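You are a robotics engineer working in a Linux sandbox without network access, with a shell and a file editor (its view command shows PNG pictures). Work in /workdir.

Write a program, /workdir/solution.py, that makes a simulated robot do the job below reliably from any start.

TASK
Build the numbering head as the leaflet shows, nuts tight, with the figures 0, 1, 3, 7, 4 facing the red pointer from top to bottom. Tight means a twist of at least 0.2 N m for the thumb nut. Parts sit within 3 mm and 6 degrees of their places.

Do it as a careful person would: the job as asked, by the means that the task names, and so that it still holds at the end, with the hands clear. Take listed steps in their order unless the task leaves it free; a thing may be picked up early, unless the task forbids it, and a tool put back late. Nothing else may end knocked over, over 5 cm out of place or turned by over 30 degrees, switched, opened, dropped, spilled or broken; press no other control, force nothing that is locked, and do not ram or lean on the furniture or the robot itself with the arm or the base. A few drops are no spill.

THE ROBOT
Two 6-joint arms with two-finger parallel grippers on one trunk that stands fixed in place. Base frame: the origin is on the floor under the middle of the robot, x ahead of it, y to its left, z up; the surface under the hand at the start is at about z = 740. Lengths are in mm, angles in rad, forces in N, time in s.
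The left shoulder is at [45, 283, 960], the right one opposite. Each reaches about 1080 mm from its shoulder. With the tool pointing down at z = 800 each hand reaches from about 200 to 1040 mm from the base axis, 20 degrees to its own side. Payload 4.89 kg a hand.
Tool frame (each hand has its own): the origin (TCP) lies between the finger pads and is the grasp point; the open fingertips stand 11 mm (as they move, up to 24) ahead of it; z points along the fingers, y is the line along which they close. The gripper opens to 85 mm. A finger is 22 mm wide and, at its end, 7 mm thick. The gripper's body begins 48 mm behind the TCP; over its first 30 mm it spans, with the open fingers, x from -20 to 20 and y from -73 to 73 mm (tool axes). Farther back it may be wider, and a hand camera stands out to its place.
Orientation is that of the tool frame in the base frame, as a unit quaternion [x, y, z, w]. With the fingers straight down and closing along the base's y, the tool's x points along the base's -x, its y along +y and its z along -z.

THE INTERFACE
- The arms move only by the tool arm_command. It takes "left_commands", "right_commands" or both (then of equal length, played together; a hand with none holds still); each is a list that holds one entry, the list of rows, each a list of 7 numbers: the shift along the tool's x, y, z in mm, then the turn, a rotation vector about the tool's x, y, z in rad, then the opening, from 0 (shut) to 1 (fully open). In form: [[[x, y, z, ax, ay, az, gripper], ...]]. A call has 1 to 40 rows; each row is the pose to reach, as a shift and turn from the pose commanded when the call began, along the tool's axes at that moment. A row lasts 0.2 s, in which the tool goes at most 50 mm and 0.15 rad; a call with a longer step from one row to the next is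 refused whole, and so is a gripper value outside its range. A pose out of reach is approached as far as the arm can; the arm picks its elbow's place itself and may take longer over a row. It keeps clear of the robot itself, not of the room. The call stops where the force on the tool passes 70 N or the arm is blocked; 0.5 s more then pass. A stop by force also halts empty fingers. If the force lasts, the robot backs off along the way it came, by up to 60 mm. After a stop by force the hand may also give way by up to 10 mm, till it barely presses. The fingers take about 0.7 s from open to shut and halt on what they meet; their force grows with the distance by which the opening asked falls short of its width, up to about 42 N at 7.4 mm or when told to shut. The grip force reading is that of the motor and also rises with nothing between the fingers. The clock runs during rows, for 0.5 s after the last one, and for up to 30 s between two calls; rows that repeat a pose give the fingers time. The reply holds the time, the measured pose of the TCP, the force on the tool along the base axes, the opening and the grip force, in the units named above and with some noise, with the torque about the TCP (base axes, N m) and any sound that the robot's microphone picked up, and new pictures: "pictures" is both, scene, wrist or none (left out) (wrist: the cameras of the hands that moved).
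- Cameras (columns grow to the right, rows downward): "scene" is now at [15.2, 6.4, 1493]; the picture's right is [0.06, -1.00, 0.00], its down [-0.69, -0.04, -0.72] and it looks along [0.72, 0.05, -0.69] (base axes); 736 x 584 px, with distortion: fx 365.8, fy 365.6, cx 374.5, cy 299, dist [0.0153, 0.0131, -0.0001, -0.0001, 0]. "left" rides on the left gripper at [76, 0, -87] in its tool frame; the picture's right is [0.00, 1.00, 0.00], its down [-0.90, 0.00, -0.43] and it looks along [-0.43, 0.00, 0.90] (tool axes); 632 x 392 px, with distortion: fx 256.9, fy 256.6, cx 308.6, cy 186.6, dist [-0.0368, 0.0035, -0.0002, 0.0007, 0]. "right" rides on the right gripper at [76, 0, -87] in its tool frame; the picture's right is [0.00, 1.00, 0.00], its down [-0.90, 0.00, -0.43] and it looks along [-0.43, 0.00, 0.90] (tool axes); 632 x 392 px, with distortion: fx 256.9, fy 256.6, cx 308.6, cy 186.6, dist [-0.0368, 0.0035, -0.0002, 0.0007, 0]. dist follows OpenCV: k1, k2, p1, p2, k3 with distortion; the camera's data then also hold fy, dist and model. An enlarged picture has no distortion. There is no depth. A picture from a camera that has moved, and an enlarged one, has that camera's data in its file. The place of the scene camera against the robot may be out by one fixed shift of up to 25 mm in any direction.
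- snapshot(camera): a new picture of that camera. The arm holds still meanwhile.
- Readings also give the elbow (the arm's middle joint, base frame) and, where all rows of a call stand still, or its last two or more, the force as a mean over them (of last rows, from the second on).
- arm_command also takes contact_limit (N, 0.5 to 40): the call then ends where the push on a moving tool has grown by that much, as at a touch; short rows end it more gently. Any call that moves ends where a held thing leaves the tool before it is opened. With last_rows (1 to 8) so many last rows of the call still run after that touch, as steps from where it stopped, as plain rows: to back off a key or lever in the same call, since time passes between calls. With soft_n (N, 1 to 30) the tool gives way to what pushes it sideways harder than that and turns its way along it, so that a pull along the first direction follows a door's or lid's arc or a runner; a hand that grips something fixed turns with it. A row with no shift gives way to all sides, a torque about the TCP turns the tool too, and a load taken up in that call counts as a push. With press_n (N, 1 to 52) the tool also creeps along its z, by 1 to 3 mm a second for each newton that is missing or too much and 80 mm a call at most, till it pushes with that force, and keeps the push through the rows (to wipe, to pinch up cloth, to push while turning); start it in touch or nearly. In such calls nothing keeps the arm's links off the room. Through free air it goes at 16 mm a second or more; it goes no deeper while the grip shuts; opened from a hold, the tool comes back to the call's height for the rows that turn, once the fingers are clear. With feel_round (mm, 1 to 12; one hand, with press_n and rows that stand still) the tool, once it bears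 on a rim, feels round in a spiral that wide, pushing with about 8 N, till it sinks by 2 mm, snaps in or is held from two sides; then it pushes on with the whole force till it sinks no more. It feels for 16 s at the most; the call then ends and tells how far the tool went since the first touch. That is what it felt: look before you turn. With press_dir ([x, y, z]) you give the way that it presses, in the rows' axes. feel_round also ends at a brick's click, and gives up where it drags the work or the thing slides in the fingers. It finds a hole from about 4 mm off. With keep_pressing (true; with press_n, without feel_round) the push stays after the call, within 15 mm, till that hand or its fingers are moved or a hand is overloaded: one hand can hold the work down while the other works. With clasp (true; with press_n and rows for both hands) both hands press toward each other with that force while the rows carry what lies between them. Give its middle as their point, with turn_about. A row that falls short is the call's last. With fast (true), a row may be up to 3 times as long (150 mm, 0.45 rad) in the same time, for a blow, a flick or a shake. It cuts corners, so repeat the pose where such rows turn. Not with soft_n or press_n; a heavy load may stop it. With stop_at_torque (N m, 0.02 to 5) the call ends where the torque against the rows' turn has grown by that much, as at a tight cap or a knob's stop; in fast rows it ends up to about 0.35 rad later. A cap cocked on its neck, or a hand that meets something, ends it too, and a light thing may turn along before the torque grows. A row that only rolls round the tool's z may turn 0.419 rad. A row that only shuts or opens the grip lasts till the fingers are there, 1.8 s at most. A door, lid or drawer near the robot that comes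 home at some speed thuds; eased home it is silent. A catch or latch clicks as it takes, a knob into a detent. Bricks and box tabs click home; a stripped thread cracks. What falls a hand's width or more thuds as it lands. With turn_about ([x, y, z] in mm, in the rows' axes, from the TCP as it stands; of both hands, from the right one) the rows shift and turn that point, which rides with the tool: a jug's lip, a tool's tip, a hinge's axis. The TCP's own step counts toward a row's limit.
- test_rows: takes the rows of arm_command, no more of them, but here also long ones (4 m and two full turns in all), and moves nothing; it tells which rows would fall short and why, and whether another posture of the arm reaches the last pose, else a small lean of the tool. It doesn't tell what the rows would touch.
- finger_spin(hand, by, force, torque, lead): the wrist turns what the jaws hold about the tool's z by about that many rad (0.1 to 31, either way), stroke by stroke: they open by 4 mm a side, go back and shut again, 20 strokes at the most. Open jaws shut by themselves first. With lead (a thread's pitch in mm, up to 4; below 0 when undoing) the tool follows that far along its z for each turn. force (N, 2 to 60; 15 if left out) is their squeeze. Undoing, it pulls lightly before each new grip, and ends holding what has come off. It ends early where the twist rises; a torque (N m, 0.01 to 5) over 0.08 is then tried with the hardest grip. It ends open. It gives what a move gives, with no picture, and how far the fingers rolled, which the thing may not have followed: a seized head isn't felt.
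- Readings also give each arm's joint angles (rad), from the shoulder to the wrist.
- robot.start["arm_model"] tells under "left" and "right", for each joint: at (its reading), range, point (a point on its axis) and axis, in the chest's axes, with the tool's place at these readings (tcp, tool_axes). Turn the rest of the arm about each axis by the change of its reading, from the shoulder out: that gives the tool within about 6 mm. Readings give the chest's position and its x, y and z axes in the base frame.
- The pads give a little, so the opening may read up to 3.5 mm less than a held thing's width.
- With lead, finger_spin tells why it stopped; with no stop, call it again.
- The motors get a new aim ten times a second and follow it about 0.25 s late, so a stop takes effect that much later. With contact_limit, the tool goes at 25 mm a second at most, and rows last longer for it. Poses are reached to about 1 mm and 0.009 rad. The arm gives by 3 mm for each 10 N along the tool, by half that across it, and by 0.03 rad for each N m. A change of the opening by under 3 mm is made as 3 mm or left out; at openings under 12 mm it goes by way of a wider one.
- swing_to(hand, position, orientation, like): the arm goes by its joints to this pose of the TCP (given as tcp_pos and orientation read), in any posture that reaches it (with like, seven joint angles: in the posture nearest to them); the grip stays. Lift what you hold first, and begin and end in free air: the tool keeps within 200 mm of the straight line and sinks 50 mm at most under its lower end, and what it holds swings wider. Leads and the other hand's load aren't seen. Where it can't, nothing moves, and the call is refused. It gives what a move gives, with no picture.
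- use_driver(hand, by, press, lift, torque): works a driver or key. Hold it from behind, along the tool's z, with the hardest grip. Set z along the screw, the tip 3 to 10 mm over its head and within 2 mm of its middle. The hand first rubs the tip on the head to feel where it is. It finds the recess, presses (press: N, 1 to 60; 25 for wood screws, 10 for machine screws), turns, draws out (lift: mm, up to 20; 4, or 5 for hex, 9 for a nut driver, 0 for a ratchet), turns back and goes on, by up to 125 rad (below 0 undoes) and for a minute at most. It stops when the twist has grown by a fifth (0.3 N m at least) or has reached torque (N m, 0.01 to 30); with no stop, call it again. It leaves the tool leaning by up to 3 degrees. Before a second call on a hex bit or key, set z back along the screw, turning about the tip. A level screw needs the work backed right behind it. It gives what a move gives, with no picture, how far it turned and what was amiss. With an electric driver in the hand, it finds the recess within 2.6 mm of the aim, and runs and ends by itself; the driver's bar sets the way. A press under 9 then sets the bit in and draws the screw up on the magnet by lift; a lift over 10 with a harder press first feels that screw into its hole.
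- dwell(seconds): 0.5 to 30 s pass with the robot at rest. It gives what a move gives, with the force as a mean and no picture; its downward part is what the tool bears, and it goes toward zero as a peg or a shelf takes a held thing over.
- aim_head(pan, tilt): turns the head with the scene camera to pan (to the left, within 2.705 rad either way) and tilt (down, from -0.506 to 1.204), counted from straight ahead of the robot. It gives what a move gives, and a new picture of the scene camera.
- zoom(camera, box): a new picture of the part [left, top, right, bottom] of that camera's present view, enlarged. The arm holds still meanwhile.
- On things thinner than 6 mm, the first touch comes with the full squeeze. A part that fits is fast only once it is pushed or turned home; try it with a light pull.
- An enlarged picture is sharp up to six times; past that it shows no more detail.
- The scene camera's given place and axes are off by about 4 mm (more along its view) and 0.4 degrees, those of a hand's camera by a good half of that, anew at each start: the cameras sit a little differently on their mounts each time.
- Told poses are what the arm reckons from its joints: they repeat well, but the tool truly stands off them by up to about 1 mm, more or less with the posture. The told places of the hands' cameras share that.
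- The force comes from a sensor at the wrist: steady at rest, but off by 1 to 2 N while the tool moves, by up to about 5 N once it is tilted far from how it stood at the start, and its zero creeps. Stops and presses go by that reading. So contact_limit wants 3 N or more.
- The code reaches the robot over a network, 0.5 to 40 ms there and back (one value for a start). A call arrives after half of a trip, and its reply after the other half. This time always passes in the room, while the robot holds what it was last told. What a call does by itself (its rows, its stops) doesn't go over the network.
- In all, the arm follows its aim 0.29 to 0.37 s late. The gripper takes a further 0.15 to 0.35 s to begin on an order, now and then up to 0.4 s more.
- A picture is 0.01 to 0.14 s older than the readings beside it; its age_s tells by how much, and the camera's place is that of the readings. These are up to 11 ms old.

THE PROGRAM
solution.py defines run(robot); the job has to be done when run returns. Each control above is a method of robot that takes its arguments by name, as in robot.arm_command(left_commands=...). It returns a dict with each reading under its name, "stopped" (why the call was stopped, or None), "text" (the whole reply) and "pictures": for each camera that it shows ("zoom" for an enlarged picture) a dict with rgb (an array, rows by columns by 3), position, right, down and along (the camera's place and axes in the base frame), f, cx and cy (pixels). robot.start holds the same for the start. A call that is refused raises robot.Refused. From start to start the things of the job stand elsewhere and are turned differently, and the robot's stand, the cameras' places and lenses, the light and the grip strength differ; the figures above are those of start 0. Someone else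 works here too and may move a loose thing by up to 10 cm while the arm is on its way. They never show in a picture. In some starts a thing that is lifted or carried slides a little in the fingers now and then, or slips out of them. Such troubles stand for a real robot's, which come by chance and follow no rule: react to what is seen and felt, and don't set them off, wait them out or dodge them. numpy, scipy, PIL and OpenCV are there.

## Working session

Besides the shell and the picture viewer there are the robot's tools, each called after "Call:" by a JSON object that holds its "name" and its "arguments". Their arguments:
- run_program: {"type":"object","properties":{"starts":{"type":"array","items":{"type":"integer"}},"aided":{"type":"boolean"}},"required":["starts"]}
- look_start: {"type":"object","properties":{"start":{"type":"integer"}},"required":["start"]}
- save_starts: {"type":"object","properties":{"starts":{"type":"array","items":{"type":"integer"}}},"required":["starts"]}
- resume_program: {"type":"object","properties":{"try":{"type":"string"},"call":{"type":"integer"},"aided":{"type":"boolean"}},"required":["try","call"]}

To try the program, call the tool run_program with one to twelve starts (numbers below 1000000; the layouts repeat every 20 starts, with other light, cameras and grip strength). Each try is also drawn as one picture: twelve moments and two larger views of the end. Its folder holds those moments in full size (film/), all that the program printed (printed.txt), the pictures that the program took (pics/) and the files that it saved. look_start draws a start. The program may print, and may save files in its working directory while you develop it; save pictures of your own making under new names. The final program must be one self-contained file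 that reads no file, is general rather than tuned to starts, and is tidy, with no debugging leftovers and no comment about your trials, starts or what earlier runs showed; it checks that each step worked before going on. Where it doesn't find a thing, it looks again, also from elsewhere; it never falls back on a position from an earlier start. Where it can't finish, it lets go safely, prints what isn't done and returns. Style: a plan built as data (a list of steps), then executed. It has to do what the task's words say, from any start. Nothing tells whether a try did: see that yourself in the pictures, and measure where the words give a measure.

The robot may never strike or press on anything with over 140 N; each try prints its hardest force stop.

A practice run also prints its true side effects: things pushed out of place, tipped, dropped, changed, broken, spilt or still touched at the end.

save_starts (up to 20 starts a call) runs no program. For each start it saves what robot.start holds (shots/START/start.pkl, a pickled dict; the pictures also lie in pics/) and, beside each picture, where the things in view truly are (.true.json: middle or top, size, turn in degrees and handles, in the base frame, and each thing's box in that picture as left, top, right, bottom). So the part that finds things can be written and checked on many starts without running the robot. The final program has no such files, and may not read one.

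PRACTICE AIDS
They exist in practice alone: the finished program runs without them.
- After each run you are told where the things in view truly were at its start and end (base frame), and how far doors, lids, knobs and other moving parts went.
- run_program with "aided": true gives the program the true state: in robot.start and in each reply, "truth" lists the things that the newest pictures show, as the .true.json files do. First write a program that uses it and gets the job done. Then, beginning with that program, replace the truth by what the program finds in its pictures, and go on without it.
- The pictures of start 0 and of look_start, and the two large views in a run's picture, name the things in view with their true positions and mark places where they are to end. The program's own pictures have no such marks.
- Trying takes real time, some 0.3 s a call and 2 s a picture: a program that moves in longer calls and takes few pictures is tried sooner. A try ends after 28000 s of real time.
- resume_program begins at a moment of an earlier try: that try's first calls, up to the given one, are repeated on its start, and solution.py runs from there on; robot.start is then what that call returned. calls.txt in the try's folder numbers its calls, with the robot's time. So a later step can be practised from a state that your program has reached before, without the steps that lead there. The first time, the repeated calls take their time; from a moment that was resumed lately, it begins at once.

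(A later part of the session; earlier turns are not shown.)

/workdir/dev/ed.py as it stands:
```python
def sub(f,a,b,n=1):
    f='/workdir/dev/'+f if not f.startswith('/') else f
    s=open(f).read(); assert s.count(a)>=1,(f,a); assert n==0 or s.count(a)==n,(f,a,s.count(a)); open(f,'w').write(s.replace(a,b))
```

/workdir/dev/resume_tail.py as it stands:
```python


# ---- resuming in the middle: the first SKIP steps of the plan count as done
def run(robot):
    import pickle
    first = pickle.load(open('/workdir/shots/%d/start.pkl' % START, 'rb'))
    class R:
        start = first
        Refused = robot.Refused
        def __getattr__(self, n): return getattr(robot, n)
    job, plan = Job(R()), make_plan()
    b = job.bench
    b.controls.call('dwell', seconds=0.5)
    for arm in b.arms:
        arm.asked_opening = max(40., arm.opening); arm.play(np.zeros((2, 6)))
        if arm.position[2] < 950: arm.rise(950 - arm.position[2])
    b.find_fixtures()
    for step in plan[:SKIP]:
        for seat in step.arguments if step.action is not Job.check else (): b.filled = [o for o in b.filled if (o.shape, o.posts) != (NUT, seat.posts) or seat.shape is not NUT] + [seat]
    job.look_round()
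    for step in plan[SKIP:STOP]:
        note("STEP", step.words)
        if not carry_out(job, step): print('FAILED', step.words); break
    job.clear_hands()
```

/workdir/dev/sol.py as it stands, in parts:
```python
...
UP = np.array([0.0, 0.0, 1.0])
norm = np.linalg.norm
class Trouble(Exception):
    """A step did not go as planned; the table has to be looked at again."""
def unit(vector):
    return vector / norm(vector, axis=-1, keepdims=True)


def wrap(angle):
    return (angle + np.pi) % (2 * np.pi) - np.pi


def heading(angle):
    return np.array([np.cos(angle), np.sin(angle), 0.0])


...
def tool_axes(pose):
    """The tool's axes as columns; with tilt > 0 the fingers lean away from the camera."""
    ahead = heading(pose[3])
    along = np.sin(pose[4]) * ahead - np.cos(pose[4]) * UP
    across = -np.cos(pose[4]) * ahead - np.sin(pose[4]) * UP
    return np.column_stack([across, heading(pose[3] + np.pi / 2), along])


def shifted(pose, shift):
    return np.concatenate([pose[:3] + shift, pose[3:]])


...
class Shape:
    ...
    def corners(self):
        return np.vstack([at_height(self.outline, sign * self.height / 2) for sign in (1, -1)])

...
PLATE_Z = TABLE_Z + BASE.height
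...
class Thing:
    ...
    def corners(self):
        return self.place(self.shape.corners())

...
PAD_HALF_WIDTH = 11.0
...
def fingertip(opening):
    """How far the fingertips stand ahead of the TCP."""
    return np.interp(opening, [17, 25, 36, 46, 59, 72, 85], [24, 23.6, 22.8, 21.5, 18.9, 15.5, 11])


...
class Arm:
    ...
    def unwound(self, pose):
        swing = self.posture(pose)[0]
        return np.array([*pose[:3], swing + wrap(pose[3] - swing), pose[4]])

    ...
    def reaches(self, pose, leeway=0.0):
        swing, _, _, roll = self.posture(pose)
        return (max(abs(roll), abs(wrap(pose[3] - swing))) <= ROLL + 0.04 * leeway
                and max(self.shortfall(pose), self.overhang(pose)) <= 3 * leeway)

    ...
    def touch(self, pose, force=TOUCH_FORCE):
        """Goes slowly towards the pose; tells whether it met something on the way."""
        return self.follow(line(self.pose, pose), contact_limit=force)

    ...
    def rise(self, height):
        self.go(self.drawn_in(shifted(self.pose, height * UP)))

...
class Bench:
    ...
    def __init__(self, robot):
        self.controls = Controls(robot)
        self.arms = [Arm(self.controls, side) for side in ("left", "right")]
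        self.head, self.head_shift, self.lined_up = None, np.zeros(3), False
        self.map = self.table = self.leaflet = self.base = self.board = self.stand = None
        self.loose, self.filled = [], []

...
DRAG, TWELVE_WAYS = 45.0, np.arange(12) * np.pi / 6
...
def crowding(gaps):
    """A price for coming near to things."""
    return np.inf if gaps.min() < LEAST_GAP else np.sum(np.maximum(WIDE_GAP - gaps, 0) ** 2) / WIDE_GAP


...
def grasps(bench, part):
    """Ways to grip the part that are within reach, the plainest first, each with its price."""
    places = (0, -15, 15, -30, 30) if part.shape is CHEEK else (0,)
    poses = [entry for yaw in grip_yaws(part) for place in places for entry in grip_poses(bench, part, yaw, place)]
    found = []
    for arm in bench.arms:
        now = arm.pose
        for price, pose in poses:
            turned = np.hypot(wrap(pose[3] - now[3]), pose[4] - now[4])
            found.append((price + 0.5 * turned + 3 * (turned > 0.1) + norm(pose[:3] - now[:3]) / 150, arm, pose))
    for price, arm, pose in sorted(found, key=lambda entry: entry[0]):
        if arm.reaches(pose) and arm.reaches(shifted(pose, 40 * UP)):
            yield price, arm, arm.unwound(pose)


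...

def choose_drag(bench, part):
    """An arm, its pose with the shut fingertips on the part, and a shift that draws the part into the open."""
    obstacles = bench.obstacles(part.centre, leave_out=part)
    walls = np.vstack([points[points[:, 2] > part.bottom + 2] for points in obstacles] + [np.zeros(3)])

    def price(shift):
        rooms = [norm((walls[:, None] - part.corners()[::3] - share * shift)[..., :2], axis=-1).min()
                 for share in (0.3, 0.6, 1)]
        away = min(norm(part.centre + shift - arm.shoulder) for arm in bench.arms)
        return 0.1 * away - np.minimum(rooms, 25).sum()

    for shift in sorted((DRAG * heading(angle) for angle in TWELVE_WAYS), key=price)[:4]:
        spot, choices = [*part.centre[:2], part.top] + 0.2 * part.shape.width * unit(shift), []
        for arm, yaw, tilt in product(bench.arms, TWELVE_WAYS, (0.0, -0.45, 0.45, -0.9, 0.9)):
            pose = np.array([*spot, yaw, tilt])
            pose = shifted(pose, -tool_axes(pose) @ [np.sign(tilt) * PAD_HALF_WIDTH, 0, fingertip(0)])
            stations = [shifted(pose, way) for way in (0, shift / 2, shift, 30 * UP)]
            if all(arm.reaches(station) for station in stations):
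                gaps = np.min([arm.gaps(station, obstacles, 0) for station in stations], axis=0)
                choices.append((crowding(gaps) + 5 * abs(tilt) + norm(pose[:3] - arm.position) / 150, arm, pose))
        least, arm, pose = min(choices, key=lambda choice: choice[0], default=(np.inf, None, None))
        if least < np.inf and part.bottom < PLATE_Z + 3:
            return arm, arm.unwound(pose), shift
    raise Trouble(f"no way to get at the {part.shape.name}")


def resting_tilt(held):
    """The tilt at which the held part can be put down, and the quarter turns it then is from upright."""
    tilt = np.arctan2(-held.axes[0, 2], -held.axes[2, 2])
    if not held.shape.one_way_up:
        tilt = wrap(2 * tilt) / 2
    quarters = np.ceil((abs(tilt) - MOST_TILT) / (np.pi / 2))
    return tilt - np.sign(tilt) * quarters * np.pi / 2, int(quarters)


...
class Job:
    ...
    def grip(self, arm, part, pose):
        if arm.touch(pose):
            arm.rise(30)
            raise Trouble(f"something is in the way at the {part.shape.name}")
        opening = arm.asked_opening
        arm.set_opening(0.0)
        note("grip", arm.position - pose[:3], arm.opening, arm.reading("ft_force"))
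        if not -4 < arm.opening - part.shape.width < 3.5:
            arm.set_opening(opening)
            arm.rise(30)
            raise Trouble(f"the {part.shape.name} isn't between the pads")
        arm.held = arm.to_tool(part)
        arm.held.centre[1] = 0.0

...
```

Call:
{"name": "resume_program", "arguments": {"try": "021_start7", "call": 50}}

```text
start 7: the program ran to its end; ended at 261 s after 66 calls; force stops 0; side effects: none; picture: runs/030_start7/film.png
truly, at the start (base frame, mm): numbering head base middle [821.0, 110.0, 805.0], turned -21.0 degrees; spacer ring middle [774.0, -212.0, 758.0], turned -84.0 degrees; figure disc middle [742.0, 400.0, 746.0], turned 162.0 degrees; spacer ring middle [833.0, -206.0, 758.0], turned -84.0 degrees; figure disc middle [874.0, 404.0, 746.0], turned -93.0 degrees; spacer ring middle [893.0, -200.0, 758.0], turned -84.0 degrees; figure disc middle [812.0, 523.0, 746.0], turned -117.0 degrees; spacer ring middle [953.0, -194.0, 758.0], turned -84.0 degrees; figure disc middle [854.0, 261.0, 746.0], turned -42.0 degrees; spacer ring middle [1012.0, -188.0, 758.0], turned -84.0 degrees; figure disc middle [668.0, 149.0, 746.0], turned 152.0 degrees; distance sleeve middle [874.0, -13.0, 795.0], turned -89.0 degrees; top cheek middle [786.0, -33.0, 744.0], turned 61.0 degrees; thumb nut middle [890.0, -342.0, 747.0], turned 27.0 degrees; thumb nut middle [805.0, -122.0, 747.0], turned 5.0 degrees; spacer board middle [893.0, -200.0, 748.0], turned -84.0 degrees
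truly, at the end (base frame, mm): numbering head base middle [821.0, 110.0, 805.0], turned -21.0 degrees; spacer ring middle [816.0, 96.0, 760.0], turned 57.0 degrees; figure disc middle [742.0, 400.0, 746.0], turned 162.0 degrees; spacer ring middle [833.0, -206.0, 758.0], turned -84.0 degrees; figure disc middle [874.0, 404.0, 746.0], turned -93.0 degrees; spacer ring middle [893.0, -200.0, 758.0], turned -84.0 degrees; figure disc middle [812.0, 523.0, 746.0], turned -117.0 degrees; spacer ring middle [953.0, -194.0, 758.0], turned -84.0 degrees; figure disc middle [854.0, 261.0, 746.0], turned -42.0 degrees; spacer ring middle [1012.0, -188.0, 758.0], turned -84.0 degrees; figure disc middle [668.0, 149.0, 746.0], turned 152.0 degrees; distance sleeve middle [874.0, -13.0, 795.0], turned -89.0 degrees; top cheek middle [786.0, -33.0, 744.0], turned 62.0 degrees; thumb nut middle [890.0, -342.0, 747.0], turned 27.0 degrees; thumb nut middle [805.0, -122.0, 747.0], turned 5.0 degrees
```

```bash
cd /workdir && cut -c1-200 runs/030_start7/log.txt | sed -n '17,60p'
```

```text
38 t200 drag right [795.2  -64.1  780.05  -0.     0.  ] [-38.97 -22.5    0.  ]
42 t220 drawn [-38.   -22.1  -16.65] [1.6, 0.6, 3.7]
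46 t225 part ring[796.32 -66.74 746.69] y-103.8 a[-10. -18.] 0.90
46 t225 grasp right [795.98 -67.35 767.57  -2.08   0.31] 44 True
49 t232 part ring[796.64 -66.85 746.4 ] y-103.9 a[ -9.2 -17. ] 0.95
49 t232 grasp right [796.24 -67.59 767.57  -2.07   0.31] 44 True
51 t235 grip [-0.64  0.19  0.33] 24.10 [-0.5, -0.3, 0.9]
55 t244 base base[820.31 109.23 749.03] y-110.5 a[ 0.1 -0. ] 0.87
56 t244 held ring[ 6.73 -0.03 20.83] y162.4 a[-35.5   0.2] 0.81 ring[ 7.5   0.   20.18] y162.5 a[-34.8   0.3]
58 t246 over [ -0.09   0.41 117.17]
59 t250 stopped arm_command stopped in row 3 (right hand): the force on the tool changed by as muc
59 t250 lowered 825.17 [ 0.81  0.11 67.17] [-0.5, -1.3, 0.7]
62 t252 base base[820.46 109.3  749.18] y-110.4 a[ 0.2 -0. ] 0.84
63 t252 seat ring[815.76  96.17 760.88] y-110.5 a[-0.1 -0.1] 0.76 ring[815.96  96.08 760.5 ] y-110.4 a[0. 0.]
```

```bash
cd /workdir && (cat dev/sol.py; echo "START=16; SKIP=3; STOP=4; ATTEMPTS=3"; cat dev/resume_tail.py) > solution.py
```

```text
(no output)
```

Call:
{"name": "resume_program", "arguments": {"try": "021_start16", "call": 93}}

```text
start 16: the program crashed; ended at 181 s after 2 calls; force stops 0; side effects: none; picture: runs/031_start16/film.png
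truly, at the start (base frame, mm): numbering head base middle [844.0, -29.0, 805.0], turned -143.0 degrees; spacer ring middle [694.0, -281.0, 758.0], turned -86.0 degrees; figure disc middle [665.0, 277.0, 746.0], turned -20.0 degrees; spacer ring middle [754.0, -278.0, 758.0], turned -86.0 degrees; figure disc middle [647.0, 193.0, 746.0], turned 179.0 degrees; spacer ring middle [813.0, -274.0, 758.0], turned -86.0 degrees; figure disc middle [681.0, -94.0, 746.0], turned 107.0 degrees; spacer ring middle [873.0, -270.0, 758.0], turned -86.0 degrees; figure disc middle [837.0, 158.0, 746.0], turned -94.0 degrees; spacer ring middle [933.0, -266.0, 758.0], turned -86.0 degrees; figure disc middle [843.0, 288.0, 746.0], turned 101.0 degrees; distance sleeve middle [766.0, -182.0, 795.0], turned -103.0 degrees; top cheek middle [721.0, 67.0, 744.0], turned 17.0 degrees; thumb nut middle [607.0, -248.0, 747.0], turned -122.0 degrees; thumb nut middle [1013.0, -254.0, 747.0], turned -171.0 degrees; spacer board middle [813.0, -274.0, 748.0], turned -86.0 degrees
truly, at the end (base frame, mm): numbering head base middle [844.0, -29.0, 805.0], turned -143.0 degrees; spacer ring middle [693.0, -282.0, 758.0], turned -86.0 degrees; figure disc middle [665.0, 277.0, 746.0], turned -20.0 degrees; spacer ring middle [836.0, -18.0, 760.0], turned -125.0 degrees; figure disc middle [880.0, -18.0, 764.0], turned 90.0 degrees; spacer ring middle [813.0, -274.0, 758.0], turned -86.0 degrees; figure disc middle [681.0, -94.0, 746.0], turned 107.0 degrees; spacer ring middle [873.0, -270.0, 758.0], turned -86.0 degrees; figure disc middle [837.0, 158.0, 746.0], turned -94.0 degrees; spacer ring middle [933.0, -266.0, 758.0], turned -86.0 degrees; figure disc middle [843.0, 288.0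, 746.0], turned 101.0 degrees; distance sleeve middle [766.0, -182.0, 795.0], turned -103.0 degrees; top cheek middle [721.0, 67.0, 744.0], turned 17.0 degrees; thumb nut middle [607.0, -248.0, 747.0], turned -122.0 degrees; thumb nut middle [1013.0, -254.0, 747.0], turned -171.0 degrees; leaflet middle [1038.0, 0.0, 873.0], turned -90.0 degrees
Traceback (most recent call last):
  File "solution.py", line 703, in call
    reply = getattr(self.robot, control)(**arguments)
Refused: 1.0023529411764707 is not a number from 0 to 1

The above exception was the direct cause of the following exception:

Traceback (most recent call last):
  File "solution.py", line 1923, in run
    arm.asked_opening = max(40., arm.opening); arm.play(np.zeros((2, 6)))
                                               ~~~~~~~~^^^^^^^^^^^^^^^^^^
  File "solution.py", line 827, in play
    stopped = self.controls.call("arm_command", **{f"{self.side}_commands": [rows]}, **options)["stopped"]
              ~~~~~~~~~~~~~~~~~~^^^^^^^^^^^^^^^^^^^^^^^^^^^^^^^^^^^^^^^^^^^^^^^^^^^^^^^^^^^^^^^
  File "solution.py", line 1872, in _call
    r = _call0(self, control, **a)
  File "solution.py", line 705, in call
    raise Trouble(f"{control} was refused: {refusal}") from refusal
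<run_path>.Trouble: arm_command was refused: 1.0023529411764707 is not a number from 0 to 1
```

```bash
cd /workdir && cut -c1-200 runs/031_start16/log.txt | sed -n '14,60p'; (cat dev/sol.py; echo "START=0; SKIP=10; STOP=11; ATTEMPTS=3"; cat dev/resume_tail.py) > solution.py; grep " survey " runs/021_start0/log.txt | tail -1 | grep -o -E '(ring|nut|disc|board)\[[^]]*\]' | tr '\n' ' '; grep -E "STEP|seat" runs/021_start0/log.txt | tail -22 | cut -c1-150
```

```text
board[ 937.73 -242.57  744.  ] disc[625.84  82.06 746.5 ] nut[ 651.26 -321.17  747.  ] nut[ 699.92 -352.19  747.  ] nut[ 963.94 -203.52  747.  ] disc[1103.54 -114.07  746.5 ] ring[ 763.45 -103.99  824.61] 548 t979 seat ring[ 733.97 -121.98  830.72] y-172.0 a[-0.2  0.2] 0.24 ring[ 734.37 -122.16  832.5 ] y-172.1 a[0. 0.]
549 t979 seat ring[ 733.96 -121.92  830.68] y-171.9 a[ 0.1 -0. ] 0.25 ring[ 734.37 -122.16  832.5 ] y-172.1 a[0. 0.]
557 t991 seat ring[ 734.45 -122.39  831.95] y-172.6 a[-0.1 -0.3] 0.21 ring[ 734.56 -121.72  832.5 ] y-172.3 a[0. 0.]
558 t991 seat ring[ 735.22 -121.15  845.11] y-172.5 a[0.2 0.4] 0.23 ring[ 734.56 -121.72  832.5 ] y-172.3 a[0. 0.]
561 t996 seat ring[ 734.05 -121.95  830.9 ] y-172.0 a[-0.1  0.2] 0.22 ring[ 734.41 -122.21  832.5 ] y-172.2 a[0. 0.]
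562 t996 seat ring[ 734.03 -121.88  830.81] y-172.0 a[ 0.2 -0.1] 0.24 ring[ 734.41 -122.21  832.5 ] y-172.2 a[0. 0.]
570 t1008 seat ring[ 733.98 -122.91  832.74] y-172.5 a[ 0.2 -0.3] 0.26 ring[ 734.36 -121.96  832.5 ] y-172.4 a[0. 0.]
571 t1008 seat ring[ 734.02 -122.93  831.62] y-172.5 a[-0.1 -0.3] 0.29 ring[ 734.36 -121.96  832.5 ] y-172.4 a[0. 0.]
574 t1013 seat ring[ 733.96 -121.77  830.91] y-171.9 a[-0.3 -0. ] 0.22 ring[ 734.36 -122.06  832.5 ] y-172.2 a[0. 0.]
575 t1013 seat ring[ 733.46 -121.44  833.93] y-172.1 a[-0.2 -0.1] 0.23 ring[ 734.36 -122.06  832.5 ] y-172.2 a[0. 0.]
583 t1026 seat ring[ 734.47 -122.73  831.75] y-172.6 a[-0.1  0.1] 0.22 ring[ 734.4  -122.04  832.5 ] y-172.4 a[0. 0.]
584 t1026 seat ring[ 734.25 -122.62  831.39] y-172.5 a[-0. -0.] 0.24 ring[ 734.4  -122.04  832.5 ] y-172.4 a[0. 0.]
587 t1030 seat ring[ 733.4  -121.51  834.39] y-172.3 a[0.  0.1] 0.23 ring[ 734.28 -122.01  832.5 ] y-172.2 a[0. 0.]
588 t1030 seat ring[ 733.31 -121.42  834.07] y-172.0 a[-0.1  0. ] 0.25 ring[ 734.28 -122.01  832.5 ] y-172.2 a[0. 0.]
596 t1042 seat ring[ 734.63 -122.49  831.76] y-172.7 a[ 0.1 -0.1] 0.20 ring[ 734.66 -121.78  832.5 ] y-172.4 a[0. 0.]
597 t1042 seat ring[ 734.4  -122.4   831.59] y-172.5 a[ 0.2 -0. ] 0.24 ring[ 734.66 -121.78  832.5 ] y-172.4 a[0. 0.]
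600 t1047 seat ring[ 733.46 -121.65  834.17] y-172.3 a[ 0.  -0.1] 0.23 ring[ 734.32 -122.2   832.5 ] y-172.2 a[0. 0.]
601 t1047 seat ring[ 733.43 -121.61  833.99] y-172.3 a[-0.   0.1] 0.24 ring[ 734.32 -122.2   832.5 ] y-172.2 a[0. 0.]
609 t1059 seat ring[ 733.94 -122.71  832.52] y-172.8 a[ 0.1 -0. ] 0.21 ring[ 734.4  -121.69  832.5 ] y-172.3 a[0. 0.]
610 t1059 seat ring[ 734.01 -122.72  831.76] y-172.5 a[-0.1 -0.4] 0.29 ring[ 734.4  -121.69  832.5 ] y-172.3 a[0. 0.]
613 t1064 seat ring[ 734.08 -121.68  830.71] y-171.9 a[0.1 0. ] 0.23 ring[ 734.44 -121.94  832.5 ] y-172.2 a[0. 0.]
614 t1064 seat ring[ 734.08 -121.6   830.81] y-171.9 a[ 0.  -0.2] 0.24 ring[ 734.44 -121.94  832.5 ] y-172.2 a[0. 0.]cut: runs/031_start16/log.txt: No such file or directory
```

```bash
cd /workdir && sed -i 's/arm.asked_opening = max(40., arm.opening)/arm.asked_opening = min(85., max(40., arm.opening))/' dev/resume_tail.py && (cat dev/sol.py; echo "START=16; SKIP=3; STOP=4; ATTEMPTS=3"; cat dev/resume_tail.py) > solution.py
```

```text
(no output)
```

Call:
{"name": "resume_program", "arguments": {"try": "021_start16", "call": 93}}

```text
start 16: the program ran to its end; ended at 523 s after 126 calls; force stops 0; side effects: none; picture: runs/032_start16/film.png
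truly, at the start (base frame, mm): numbering head base middle [844.0, -29.0, 805.0], turned -143.0 degrees; spacer ring middle [694.0, -281.0, 758.0], turned -86.0 degrees; figure disc middle [665.0, 277.0, 746.0], turned -20.0 degrees; spacer ring middle [754.0, -278.0, 758.0], turned -86.0 degrees; figure disc middle [647.0, 193.0, 746.0], turned 179.0 degrees; spacer ring middle [813.0, -274.0, 758.0], turned -86.0 degrees; figure disc middle [681.0, -94.0, 746.0], turned 107.0 degrees; spacer ring middle [873.0, -270.0, 758.0], turned -86.0 degrees; figure disc middle [837.0, 158.0, 746.0], turned -94.0 degrees; spacer ring middle [933.0, -266.0, 758.0], turned -86.0 degrees; figure disc middle [843.0, 288.0, 746.0], turned 101.0 degrees; distance sleeve middle [766.0, -182.0, 795.0], turned -103.0 degrees; top cheek middle [721.0, 67.0, 744.0], turned 17.0 degrees; thumb nut middle [607.0, -248.0, 747.0], turned -122.0 degrees; thumb nut middle [1013.0, -254.0, 747.0], turned -171.0 degrees; spacer board middle [813.0, -274.0, 748.0], turned -86.0 degrees
truly, at the end (base frame, mm): numbering head base middle [844.0, -29.0, 805.0], turned -143.0 degrees; spacer ring middle [693.0, -282.0, 758.0], turned -86.0 degrees; figure disc middle [665.0, 277.0, 746.0], turned -20.0 degrees; spacer ring middle [836.0, -18.0, 760.0], turned -125.0 degrees; figure disc middle [836.0, -18.0, 769.0], turned 73.0 degrees; spacer ring middle [813.0, -274.0, 758.0], turned -86.0 degrees; figure disc middle [681.0, -94.0, 746.0], turned 107.0 degrees; spacer ring middle [873.0, -270.0, 758.0], turned -86.0 degrees; figure disc middle [837.0, 158.0, 746.0], turned -94.0 degrees; spacer ring middle [933.0, -266.0, 758.0], turned -86.0 degrees; figure disc middle [843.0, 288.0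, 746.0], turned 101.0 degrees; distance sleeve middle [766.0, -182.0, 795.0], turned -103.0 degrees; top cheek middle [721.0, 67.0, 744.0], turned 17.0 degrees; thumb nut middle [607.0, -248.0, 747.0], turned -122.0 degrees; thumb nut middle [1013.0, -254.0, 747.0], turned -171.0 degrees
```

```bash
cd /workdir && cut -c1-200 runs/032_start16/log.txt | sed -n '14,60p'; (cat dev/sol.py; echo "START=0; SKIP=10; STOP=12; ATTEMPTS=3"; cat dev/resume_tail.py) > solution.py
```

```text
37 t270 STEP put on the disc with figure 4
41 t284 part disc[880.6  -17.94 765.22] y0.6 a[-0. -0.] 0.88
41 t284 drag left [885.28   2.13 795.25   1.57  -0.9 ] [22.5  38.97  0.  ]
48 t310 drawn [ 22.12  38.97 -15.35] [1.9, -0.9, 0.5]
53 t323 plain disc[900.75  10.17 746.28] y8.6 a[-0.5 -0.5] 0.37 any disc[899.1   11.38 759.58] y37.1 a[24.6 18.2] 0.81
53 t323 part disc[899.1   11.38 759.58] y37.1 a[-24.6 -18.2] 0.77
53 t323 drag left [899.1   21.28 803.8    1.57  -0.45] [ 0. 45.  0.]
58 t351 drawn [  0.5   44.52 -30.2 ] [0.9, -0.9, 1.6]
63 t364 part disc[898.18  26.44 756.96] y57.3 a[-18.7 -14.6] 0.85
63 t364 drag left [897.92  36.27 799.3    2.09  -0.45] [ 0. 45.  0.]
68 t383 drawn [ -0.02  44.03 -32.2 ] [0.8, -2.9, 4.0]
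73 t395 plain disc[900.66  31.21 755.17] y59.4 a[-15.2 -15.8] 0.37 any disc[901.69  30.69 747.3 ] y25.0 a[0.3 0.7] 0.79
73 t395 part disc[901.69  30.69 747.3 ] y25.0 a[-0. -0.] 0.75
73 t395 drag left [901.42  40.52 780.2    2.09  -0.45] [ 0. 45.  0.]
78 t418 drawn [ 0.58 43.58  0.  ] [1.4, -2.8, 6.8]
83 t430 part disc[901.87  76.12 747.65] y25.3 a[-0. -0.] 0.87
83 t430 grasp left [896.86  81.45 764.67   2.33  -0.79] 56.80 False
87 t443 part disc[901.95  74.9  747.5 ] y25.4 a[-0. -0.] 0.99
87 t443 grasp left [896.92  80.2  764.67   2.33  -0.79] 56.80 False
89 t448 grip [-0.32  0.3  -0.37] 49.20 [0.6, 0.2, -1.2]
90 t450 rest [677.51 167.76 770.78   2.33   0.79]
94 t458 grasp left [658.56 188.01 773.21   2.34  -0.79] 64.80 False
97 t464 part disc[665.1  180.61 764.63] y44.1 a[-39.8  41.2] 0.75
97 t464 grasp left [658.05 187.89 774.77   2.34  -0.79] 64.80 False
99 t466 part disc[665.33 180.22 764.67] y44.0 a[-39.8  41.2] 0.76
99 t466 grasp left [658.28 187.51 774.81   2.34  -0.79] 64.80 False
101 t472 grip [ 0.12 -0.31  0.49] 49.20 [1.5, 0.5, -1.5]
102 t473 rest [673.41 172.38 764.5    2.34   0.79]
106 t481 grasp left [665.66 175.51 765.53   1.4    0.63] 64.80 True
109 t488 read 0.83210933 0.3259908 0.32194903
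109 t488 part disc[666.49 180.58 747.14] y-81.9 a[0. 0.] 0.92
109 t488 grasp left [667.26 185.   765.53   1.4   -0.63] 64.80 True
111 t493 read 0.8123685 0.3344804 0.33464348
111 t493 part disc[665.77 179.93 746.91] y-81.7 a[0. 0.] 0.97
111 t493 grasp left [666.52 184.32 765.53   1.4   -0.63] 64.80 True
113 t498 grip [-0.12  0.48 -0.53] 46.80 [1.5, 0.0, -1.1]
116 t504 base base[844.86 -28.54 749.51] y127.0 a[-0.2 -0.2] 0.93
117 t504 held disc[-6.77  0.09 17.68] y-21.6 a[33.8  0.2] 0.96 disc[-6.71  0.   17.5 ] y-21.6 a[33.8  0.2]
119 t507 over [  0.22   0.32 111.73]
120 t513 lowered 764.03 [ 0.32 -0.08  1.03] [0.7, 0.1, -0.1]
123 t516 base base[844.84 -28.87 749.36] y127.0 a[-0.2 -0.1] 0.89
124 t516 seat disc[836.5  -17.57 770.27] y-17.2 a[-0.1  0.1] 0.81 disc[836.06 -17.92 769.5 ] y-17.0 a[0. 0.]
124 t516 read 0.81459224 0.33363417 0.34842783
```

Call:
{"name": "resume_program", "arguments": {"try": "021_start0", "call": 535}}

```text
start 0: the program ran to its end; ended at 1152 s after 89 calls; force stops 0; side effects: none; picture: runs/033_start0/film.png
truly, at the start (base frame, mm): numbering head base middle [748.0, -120.0, 805.0], turned -82.0 degrees; spacer ring middle [819.0, -249.0, 758.0], turned -87.0 degrees; figure disc middle [658.0, 210.0, 746.0], turned 67.0 degrees; spacer ring middle [879.0, -246.0, 758.0], turned -87.0 degrees; figure disc middle [772.0, 165.0, 746.0], turned 72.0 degrees; spacer ring middle [939.0, -243.0, 758.0], turned -87.0 degrees; figure disc middle [659.0, 300.0, 746.0], turned -170.0 degrees; spacer ring middle [999.0, -239.0, 758.0], turned -87.0 degrees; figure disc middle [718.0, 32.0, 746.0], turned -57.0 degrees; spacer ring middle [1059.0, -236.0, 758.0], turned -87.0 degrees; figure disc middle [699.0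, 493.0, 746.0], turned -139.0 degrees; distance sleeve middle [863.0, -26.0, 795.0], turned -98.0 degrees; top cheek middle [638.0, 104.0, 744.0], turned 155.0 degrees; thumb nut middle [654.0, -322.0, 747.0], turned -171.0 degrees; thumb nut middle [703.0, -353.0, 747.0], turned -111.0 degrees; spacer board middle [939.0, -243.0, 748.0], turned -87.0 degrees
truly, at the end (base frame, mm): numbering head base middle [748.0, -120.0, 805.0], turned -82.0 degrees; spacer ring middle [734.0, -122.0, 760.0], turned -78.0 degrees; figure disc middle [619.0, 79.0, 754.0], turned -48.0 degrees; spacer ring middle [734.0, -122.0, 778.0], turned -83.0 degrees; figure disc middle [734.0, -122.0, 823.0], turned -118.0 degrees; figure disc middle [734.0, -122.0, 769.0], turned 133.0 degrees; figure disc middle [734.0, -121.0, 805.0], turned 170.0 degrees; spacer ring middle [928.0, -208.0, 742.0], turned -97.0 degrees; figure disc middle [734.0, -121.0, 787.0], turned 25.0 degrees; distance sleeve middle [863.0, -26.0, 795.0], turned -98.0 degrees; top cheek middle [638.0, 104.0, 744.0], turned 155.0 degrees; thumb nut middle [654.0, -322.0, 747.0], turned -171.0 degrees; thumb nut middle [703.0, -353.0, 747.0], turned -111.0 degrees
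put on the ring under figure 0: something is in the way at the spacer ring
put on the ring under figure 0: something is in the way at the spacer ring
put on the ring under figure 0: something is in the way at the spacer ring
FAILED put on the ring under figure 0
```

```bash
cd /workdir && cut -c1-200 runs/033_start0/log.txt | sed -n '14,80p'
```

```text
35 t1048 STEP put on the ring under figure 0
39 t1048 base base[ 747.48 -118.93  749.01] y-172.3 a[-0.  -0.4] 0.77
39 t1048 survey base[ 747.48 -118.93  749.01] y-172.3 a[-0.  -0.4] leaflet[1008.57   91.33  872.16] y-5.7 a[-50.6   5.1] None disc[625.7   82.27 746.5 ] y8.0 a[0. 0.] nut[ 650.97 -320.59  747.  ] y-0.
42 t1063 part nut[ 654.96 -322.01  745.44] y0.3 a[0. 0.] 0.85
44 t1064 part nut[ 703.53 -353.14  745.37] y-0.5 a[0. 0.] 0.85
46 t1068 plain ring[ 971.75 -204.19  744.34] y-0.5 a[-0.1  0.1] 0.37 any ring[ 970.54 -204.32  746.82] y102.7 a[-1.5 23.2] 0.87
46 t1068 part ring[ 970.54 -204.32  746.82] y102.7 a[-1.5 23.2] 0.83
48 t1074 part ring[ 970.41 -204.    746.96] y102.3 a[-1.5 23.2] 0.86
48 t1074 drag right [ 964.75 -204.27  780.91    0.52    0.45] [-45.   0.   0.]
52 t1086 drawn [-44.05   0.27  -9.81] [0.4, -1.8, 4.6]
56 t1091 part ring[ 928.06 -207.91  743.92] y101.2 a[0. 0.] 0.84
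56 t1091 grasp right [ 928.06 -207.91  765.33   -0.07    0.  ] 44 True
59 t1096 part ring[ 927.99 -208.11  742.62] y101.1 a[0. 0.] 0.90
59 t1096 grasp right [ 927.99 -208.11  765.33   -0.07    0.  ] 44 True
60 t1097 stopped arm_command stopped in row 2 (right hand): the force on the tool changed by as muc
61 t1098 TROUBLE something is in the way at the spacer ring
67 t1106 base base[ 747.46 -118.93  749.03] y-172.3 a[-0.  -0.4] 0.77
67 t1106 survey base[ 747.46 -118.93  749.03] y-172.3 a[-0.  -0.4] leaflet[1008.57   91.33  872.16] y-5.7 a[-50.6   5.1] None disc[625.75  82.22 746.5 ] y8.3 a[0. 0.] ring[ 926.52 -207.93  742.5 ] y-0
67 t1106 grasp right [ 926.52 -207.93  765.33   -0.      0.  ] 44 True
70 t1117 part ring[ 927.81 -208.32  742.56] y-0.6 a[0. 0.] 0.90
70 t1117 grasp right [ 927.81 -208.32  765.33   -0.01    0.  ] 44 True
72 t1118 part ring[ 927.87 -208.31  742.56] y-0.9 a[0. 0.] 0.90
72 t1118 grasp right [ 927.87 -208.31  765.33   -0.02    0.  ] 44 True
73 t1120 stopped arm_command stopped in row 2 (right hand): the force on the tool changed by as muc
74 t1121 TROUBLE something is in the way at the spacer ring
80 t1129 base base[ 747.57 -118.94  749.02] y-172.3 a[-0.  -0.4] 0.77
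80 t1129 survey base[ 747.57 -118.94  749.02] y-172.3 a[-0.  -0.4] leaflet[1008.57   91.33  872.16] y-5.7 a[-50.6   5.1] None disc[625.73  82.24 746.5 ] y8.1 a[0. 0.] ring[ 926.52 -207.99  742.5 ] y-0
80 t1129 grasp right [ 926.52 -207.99  765.33   -0.      0.  ] 44 True
83 t1140 part ring[ 928.1  -208.42  742.4 ] y-0.9 a[0. 0.] 0.89
83 t1140 grasp right [ 928.1  -208.42  765.33   -0.02    0.  ] 44 True
85 t1142 part ring[ 927.87 -208.23  742.72] y-1.2 a[0. 0.] 0.91
85 t1142 grasp right [ 927.87 -208.23  765.33   -0.02    0.  ] 44 True
86 t1143 stopped arm_command stopped in row 2 (right hand): the force on the tool changed by as muc
87 t1145 TROUBLE something is in the way at the spacer ring
```

```bash
cd /workdir && cat > /tmp/e6.py <<'EOF'
import sys; sys.path.insert(0,'/workdir/dev')
from ed import sub
s=open('/workdir/dev/p8_plan.py').read()
a=s.index('def choose_drag'); b=s.index('def resting_tilt')
s=s[:a]+'''def drag_shifts(bench, part, obstacles):
    """Shifts that take the part away from what is round it and towards the arms, the best first."""
    walls = np.vstack([points[points[:, 2] > part.bottom + 2] for points in obstacles] + [np.zeros(3)])

    def price(shift):
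        rooms = [norm((walls[:, None] - part.corners()[::3] - share * shift)[..., :2], axis=-1).min()
                 for share in (0.3, 0.6, 1)]
        return 0.1 * min(norm(part.centre + shift - arm.shoulder) for arm in bench.arms) - np.minimum(rooms, 25).sum()

    return sorted((DRAG * heading(angle) for angle in TWELVE_WAYS), key=price)


def choose_drag(bench, part):
    """An arm, its pose with the shut fingertips on the part, and a shift that draws the part into the open."""
    obstacles = bench.obstacles(part.centre, leave_out=part)
    uphill = max(part.corners(), key=lambda corner: corner[2]) - part.centre
    for shift in drag_shifts(bench, part, obstacles)[:4] if part.bottom < PLATE_Z + 3 else ():
        spot, choices = part.centre + (0.2 * part.shape.width * unit(shift) if part.is_flat else 0.6 * uphill), []
        for arm, yaw, tilt in product(bench.arms, TWELVE_WAYS, (0.0, -0.45, 0.45, -0.9, 0.9)):
            pose = np.array([*spot[:2], part.top, yaw, tilt])
            pose = shifted(pose, -tool_axes(pose) @ [np.sign(tilt) * PAD_HALF_WIDTH, 0, fingertip(0)])
            stations = [shifted(pose, way) for way in (0, shift / 2, shift, 30 * UP)]
            if all(arm.reaches(station) for station in stations):
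                gaps = np.min([arm.gaps(station, obstacles, 0) for station in stations], axis=0)
                choices.append((crowding(gaps) + 5 * abs(tilt) + norm(pose[:3] - arm.position) / 150, arm, pose))
        least, arm, pose = min(choices, key=lambda choice: choice[0], default=(np.inf, None, None))
        if least < np.inf:
            return arm, arm.unwound(pose), shift
    raise Trouble(f"no way to get at the {part.shape.name}")


'''+s[b:]
open('/workdir/dev/p8_plan.py','w').write(s)
sub('p8_plan.py','''            turned = np.hypot(wrap(pose[3] - now[3]), pose[4] - now[4])
''','''            turned = np.hypot(wrap(pose[3] - now[3]), pose[4] - now[4])
            price += 25 * sum(norm(pose[:3] - old[:3]) < 25 and abs(np.sin(pose[3] - old[3])) < 0.5
                              for old in bench.blocked_grips)
''')
sub('p7_bench.py','self.loose, self.filled = [], []','self.loose, self.filled, self.blocked_grips = [], [], []')
sub('p9_job.py','''        if arm.touch(pose):
            arm.rise(30)
''','''        if arm.touch(pose):
            self.bench.blocked_grips.append(pose)
            arm.rise(30)
''')
EOF
python3 /tmp/e6.py && ./build.sh && (cat dev/sol.py; echo 'DROPS={"spacer ring":1,"figure disc":1,"distance sleeve":1,"top cheek":1,"thumb nut":1}; FROM=0.0; KEEP=None'; cat dev/drop_tail.py) > solution.py
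```

```text
(no output)
```

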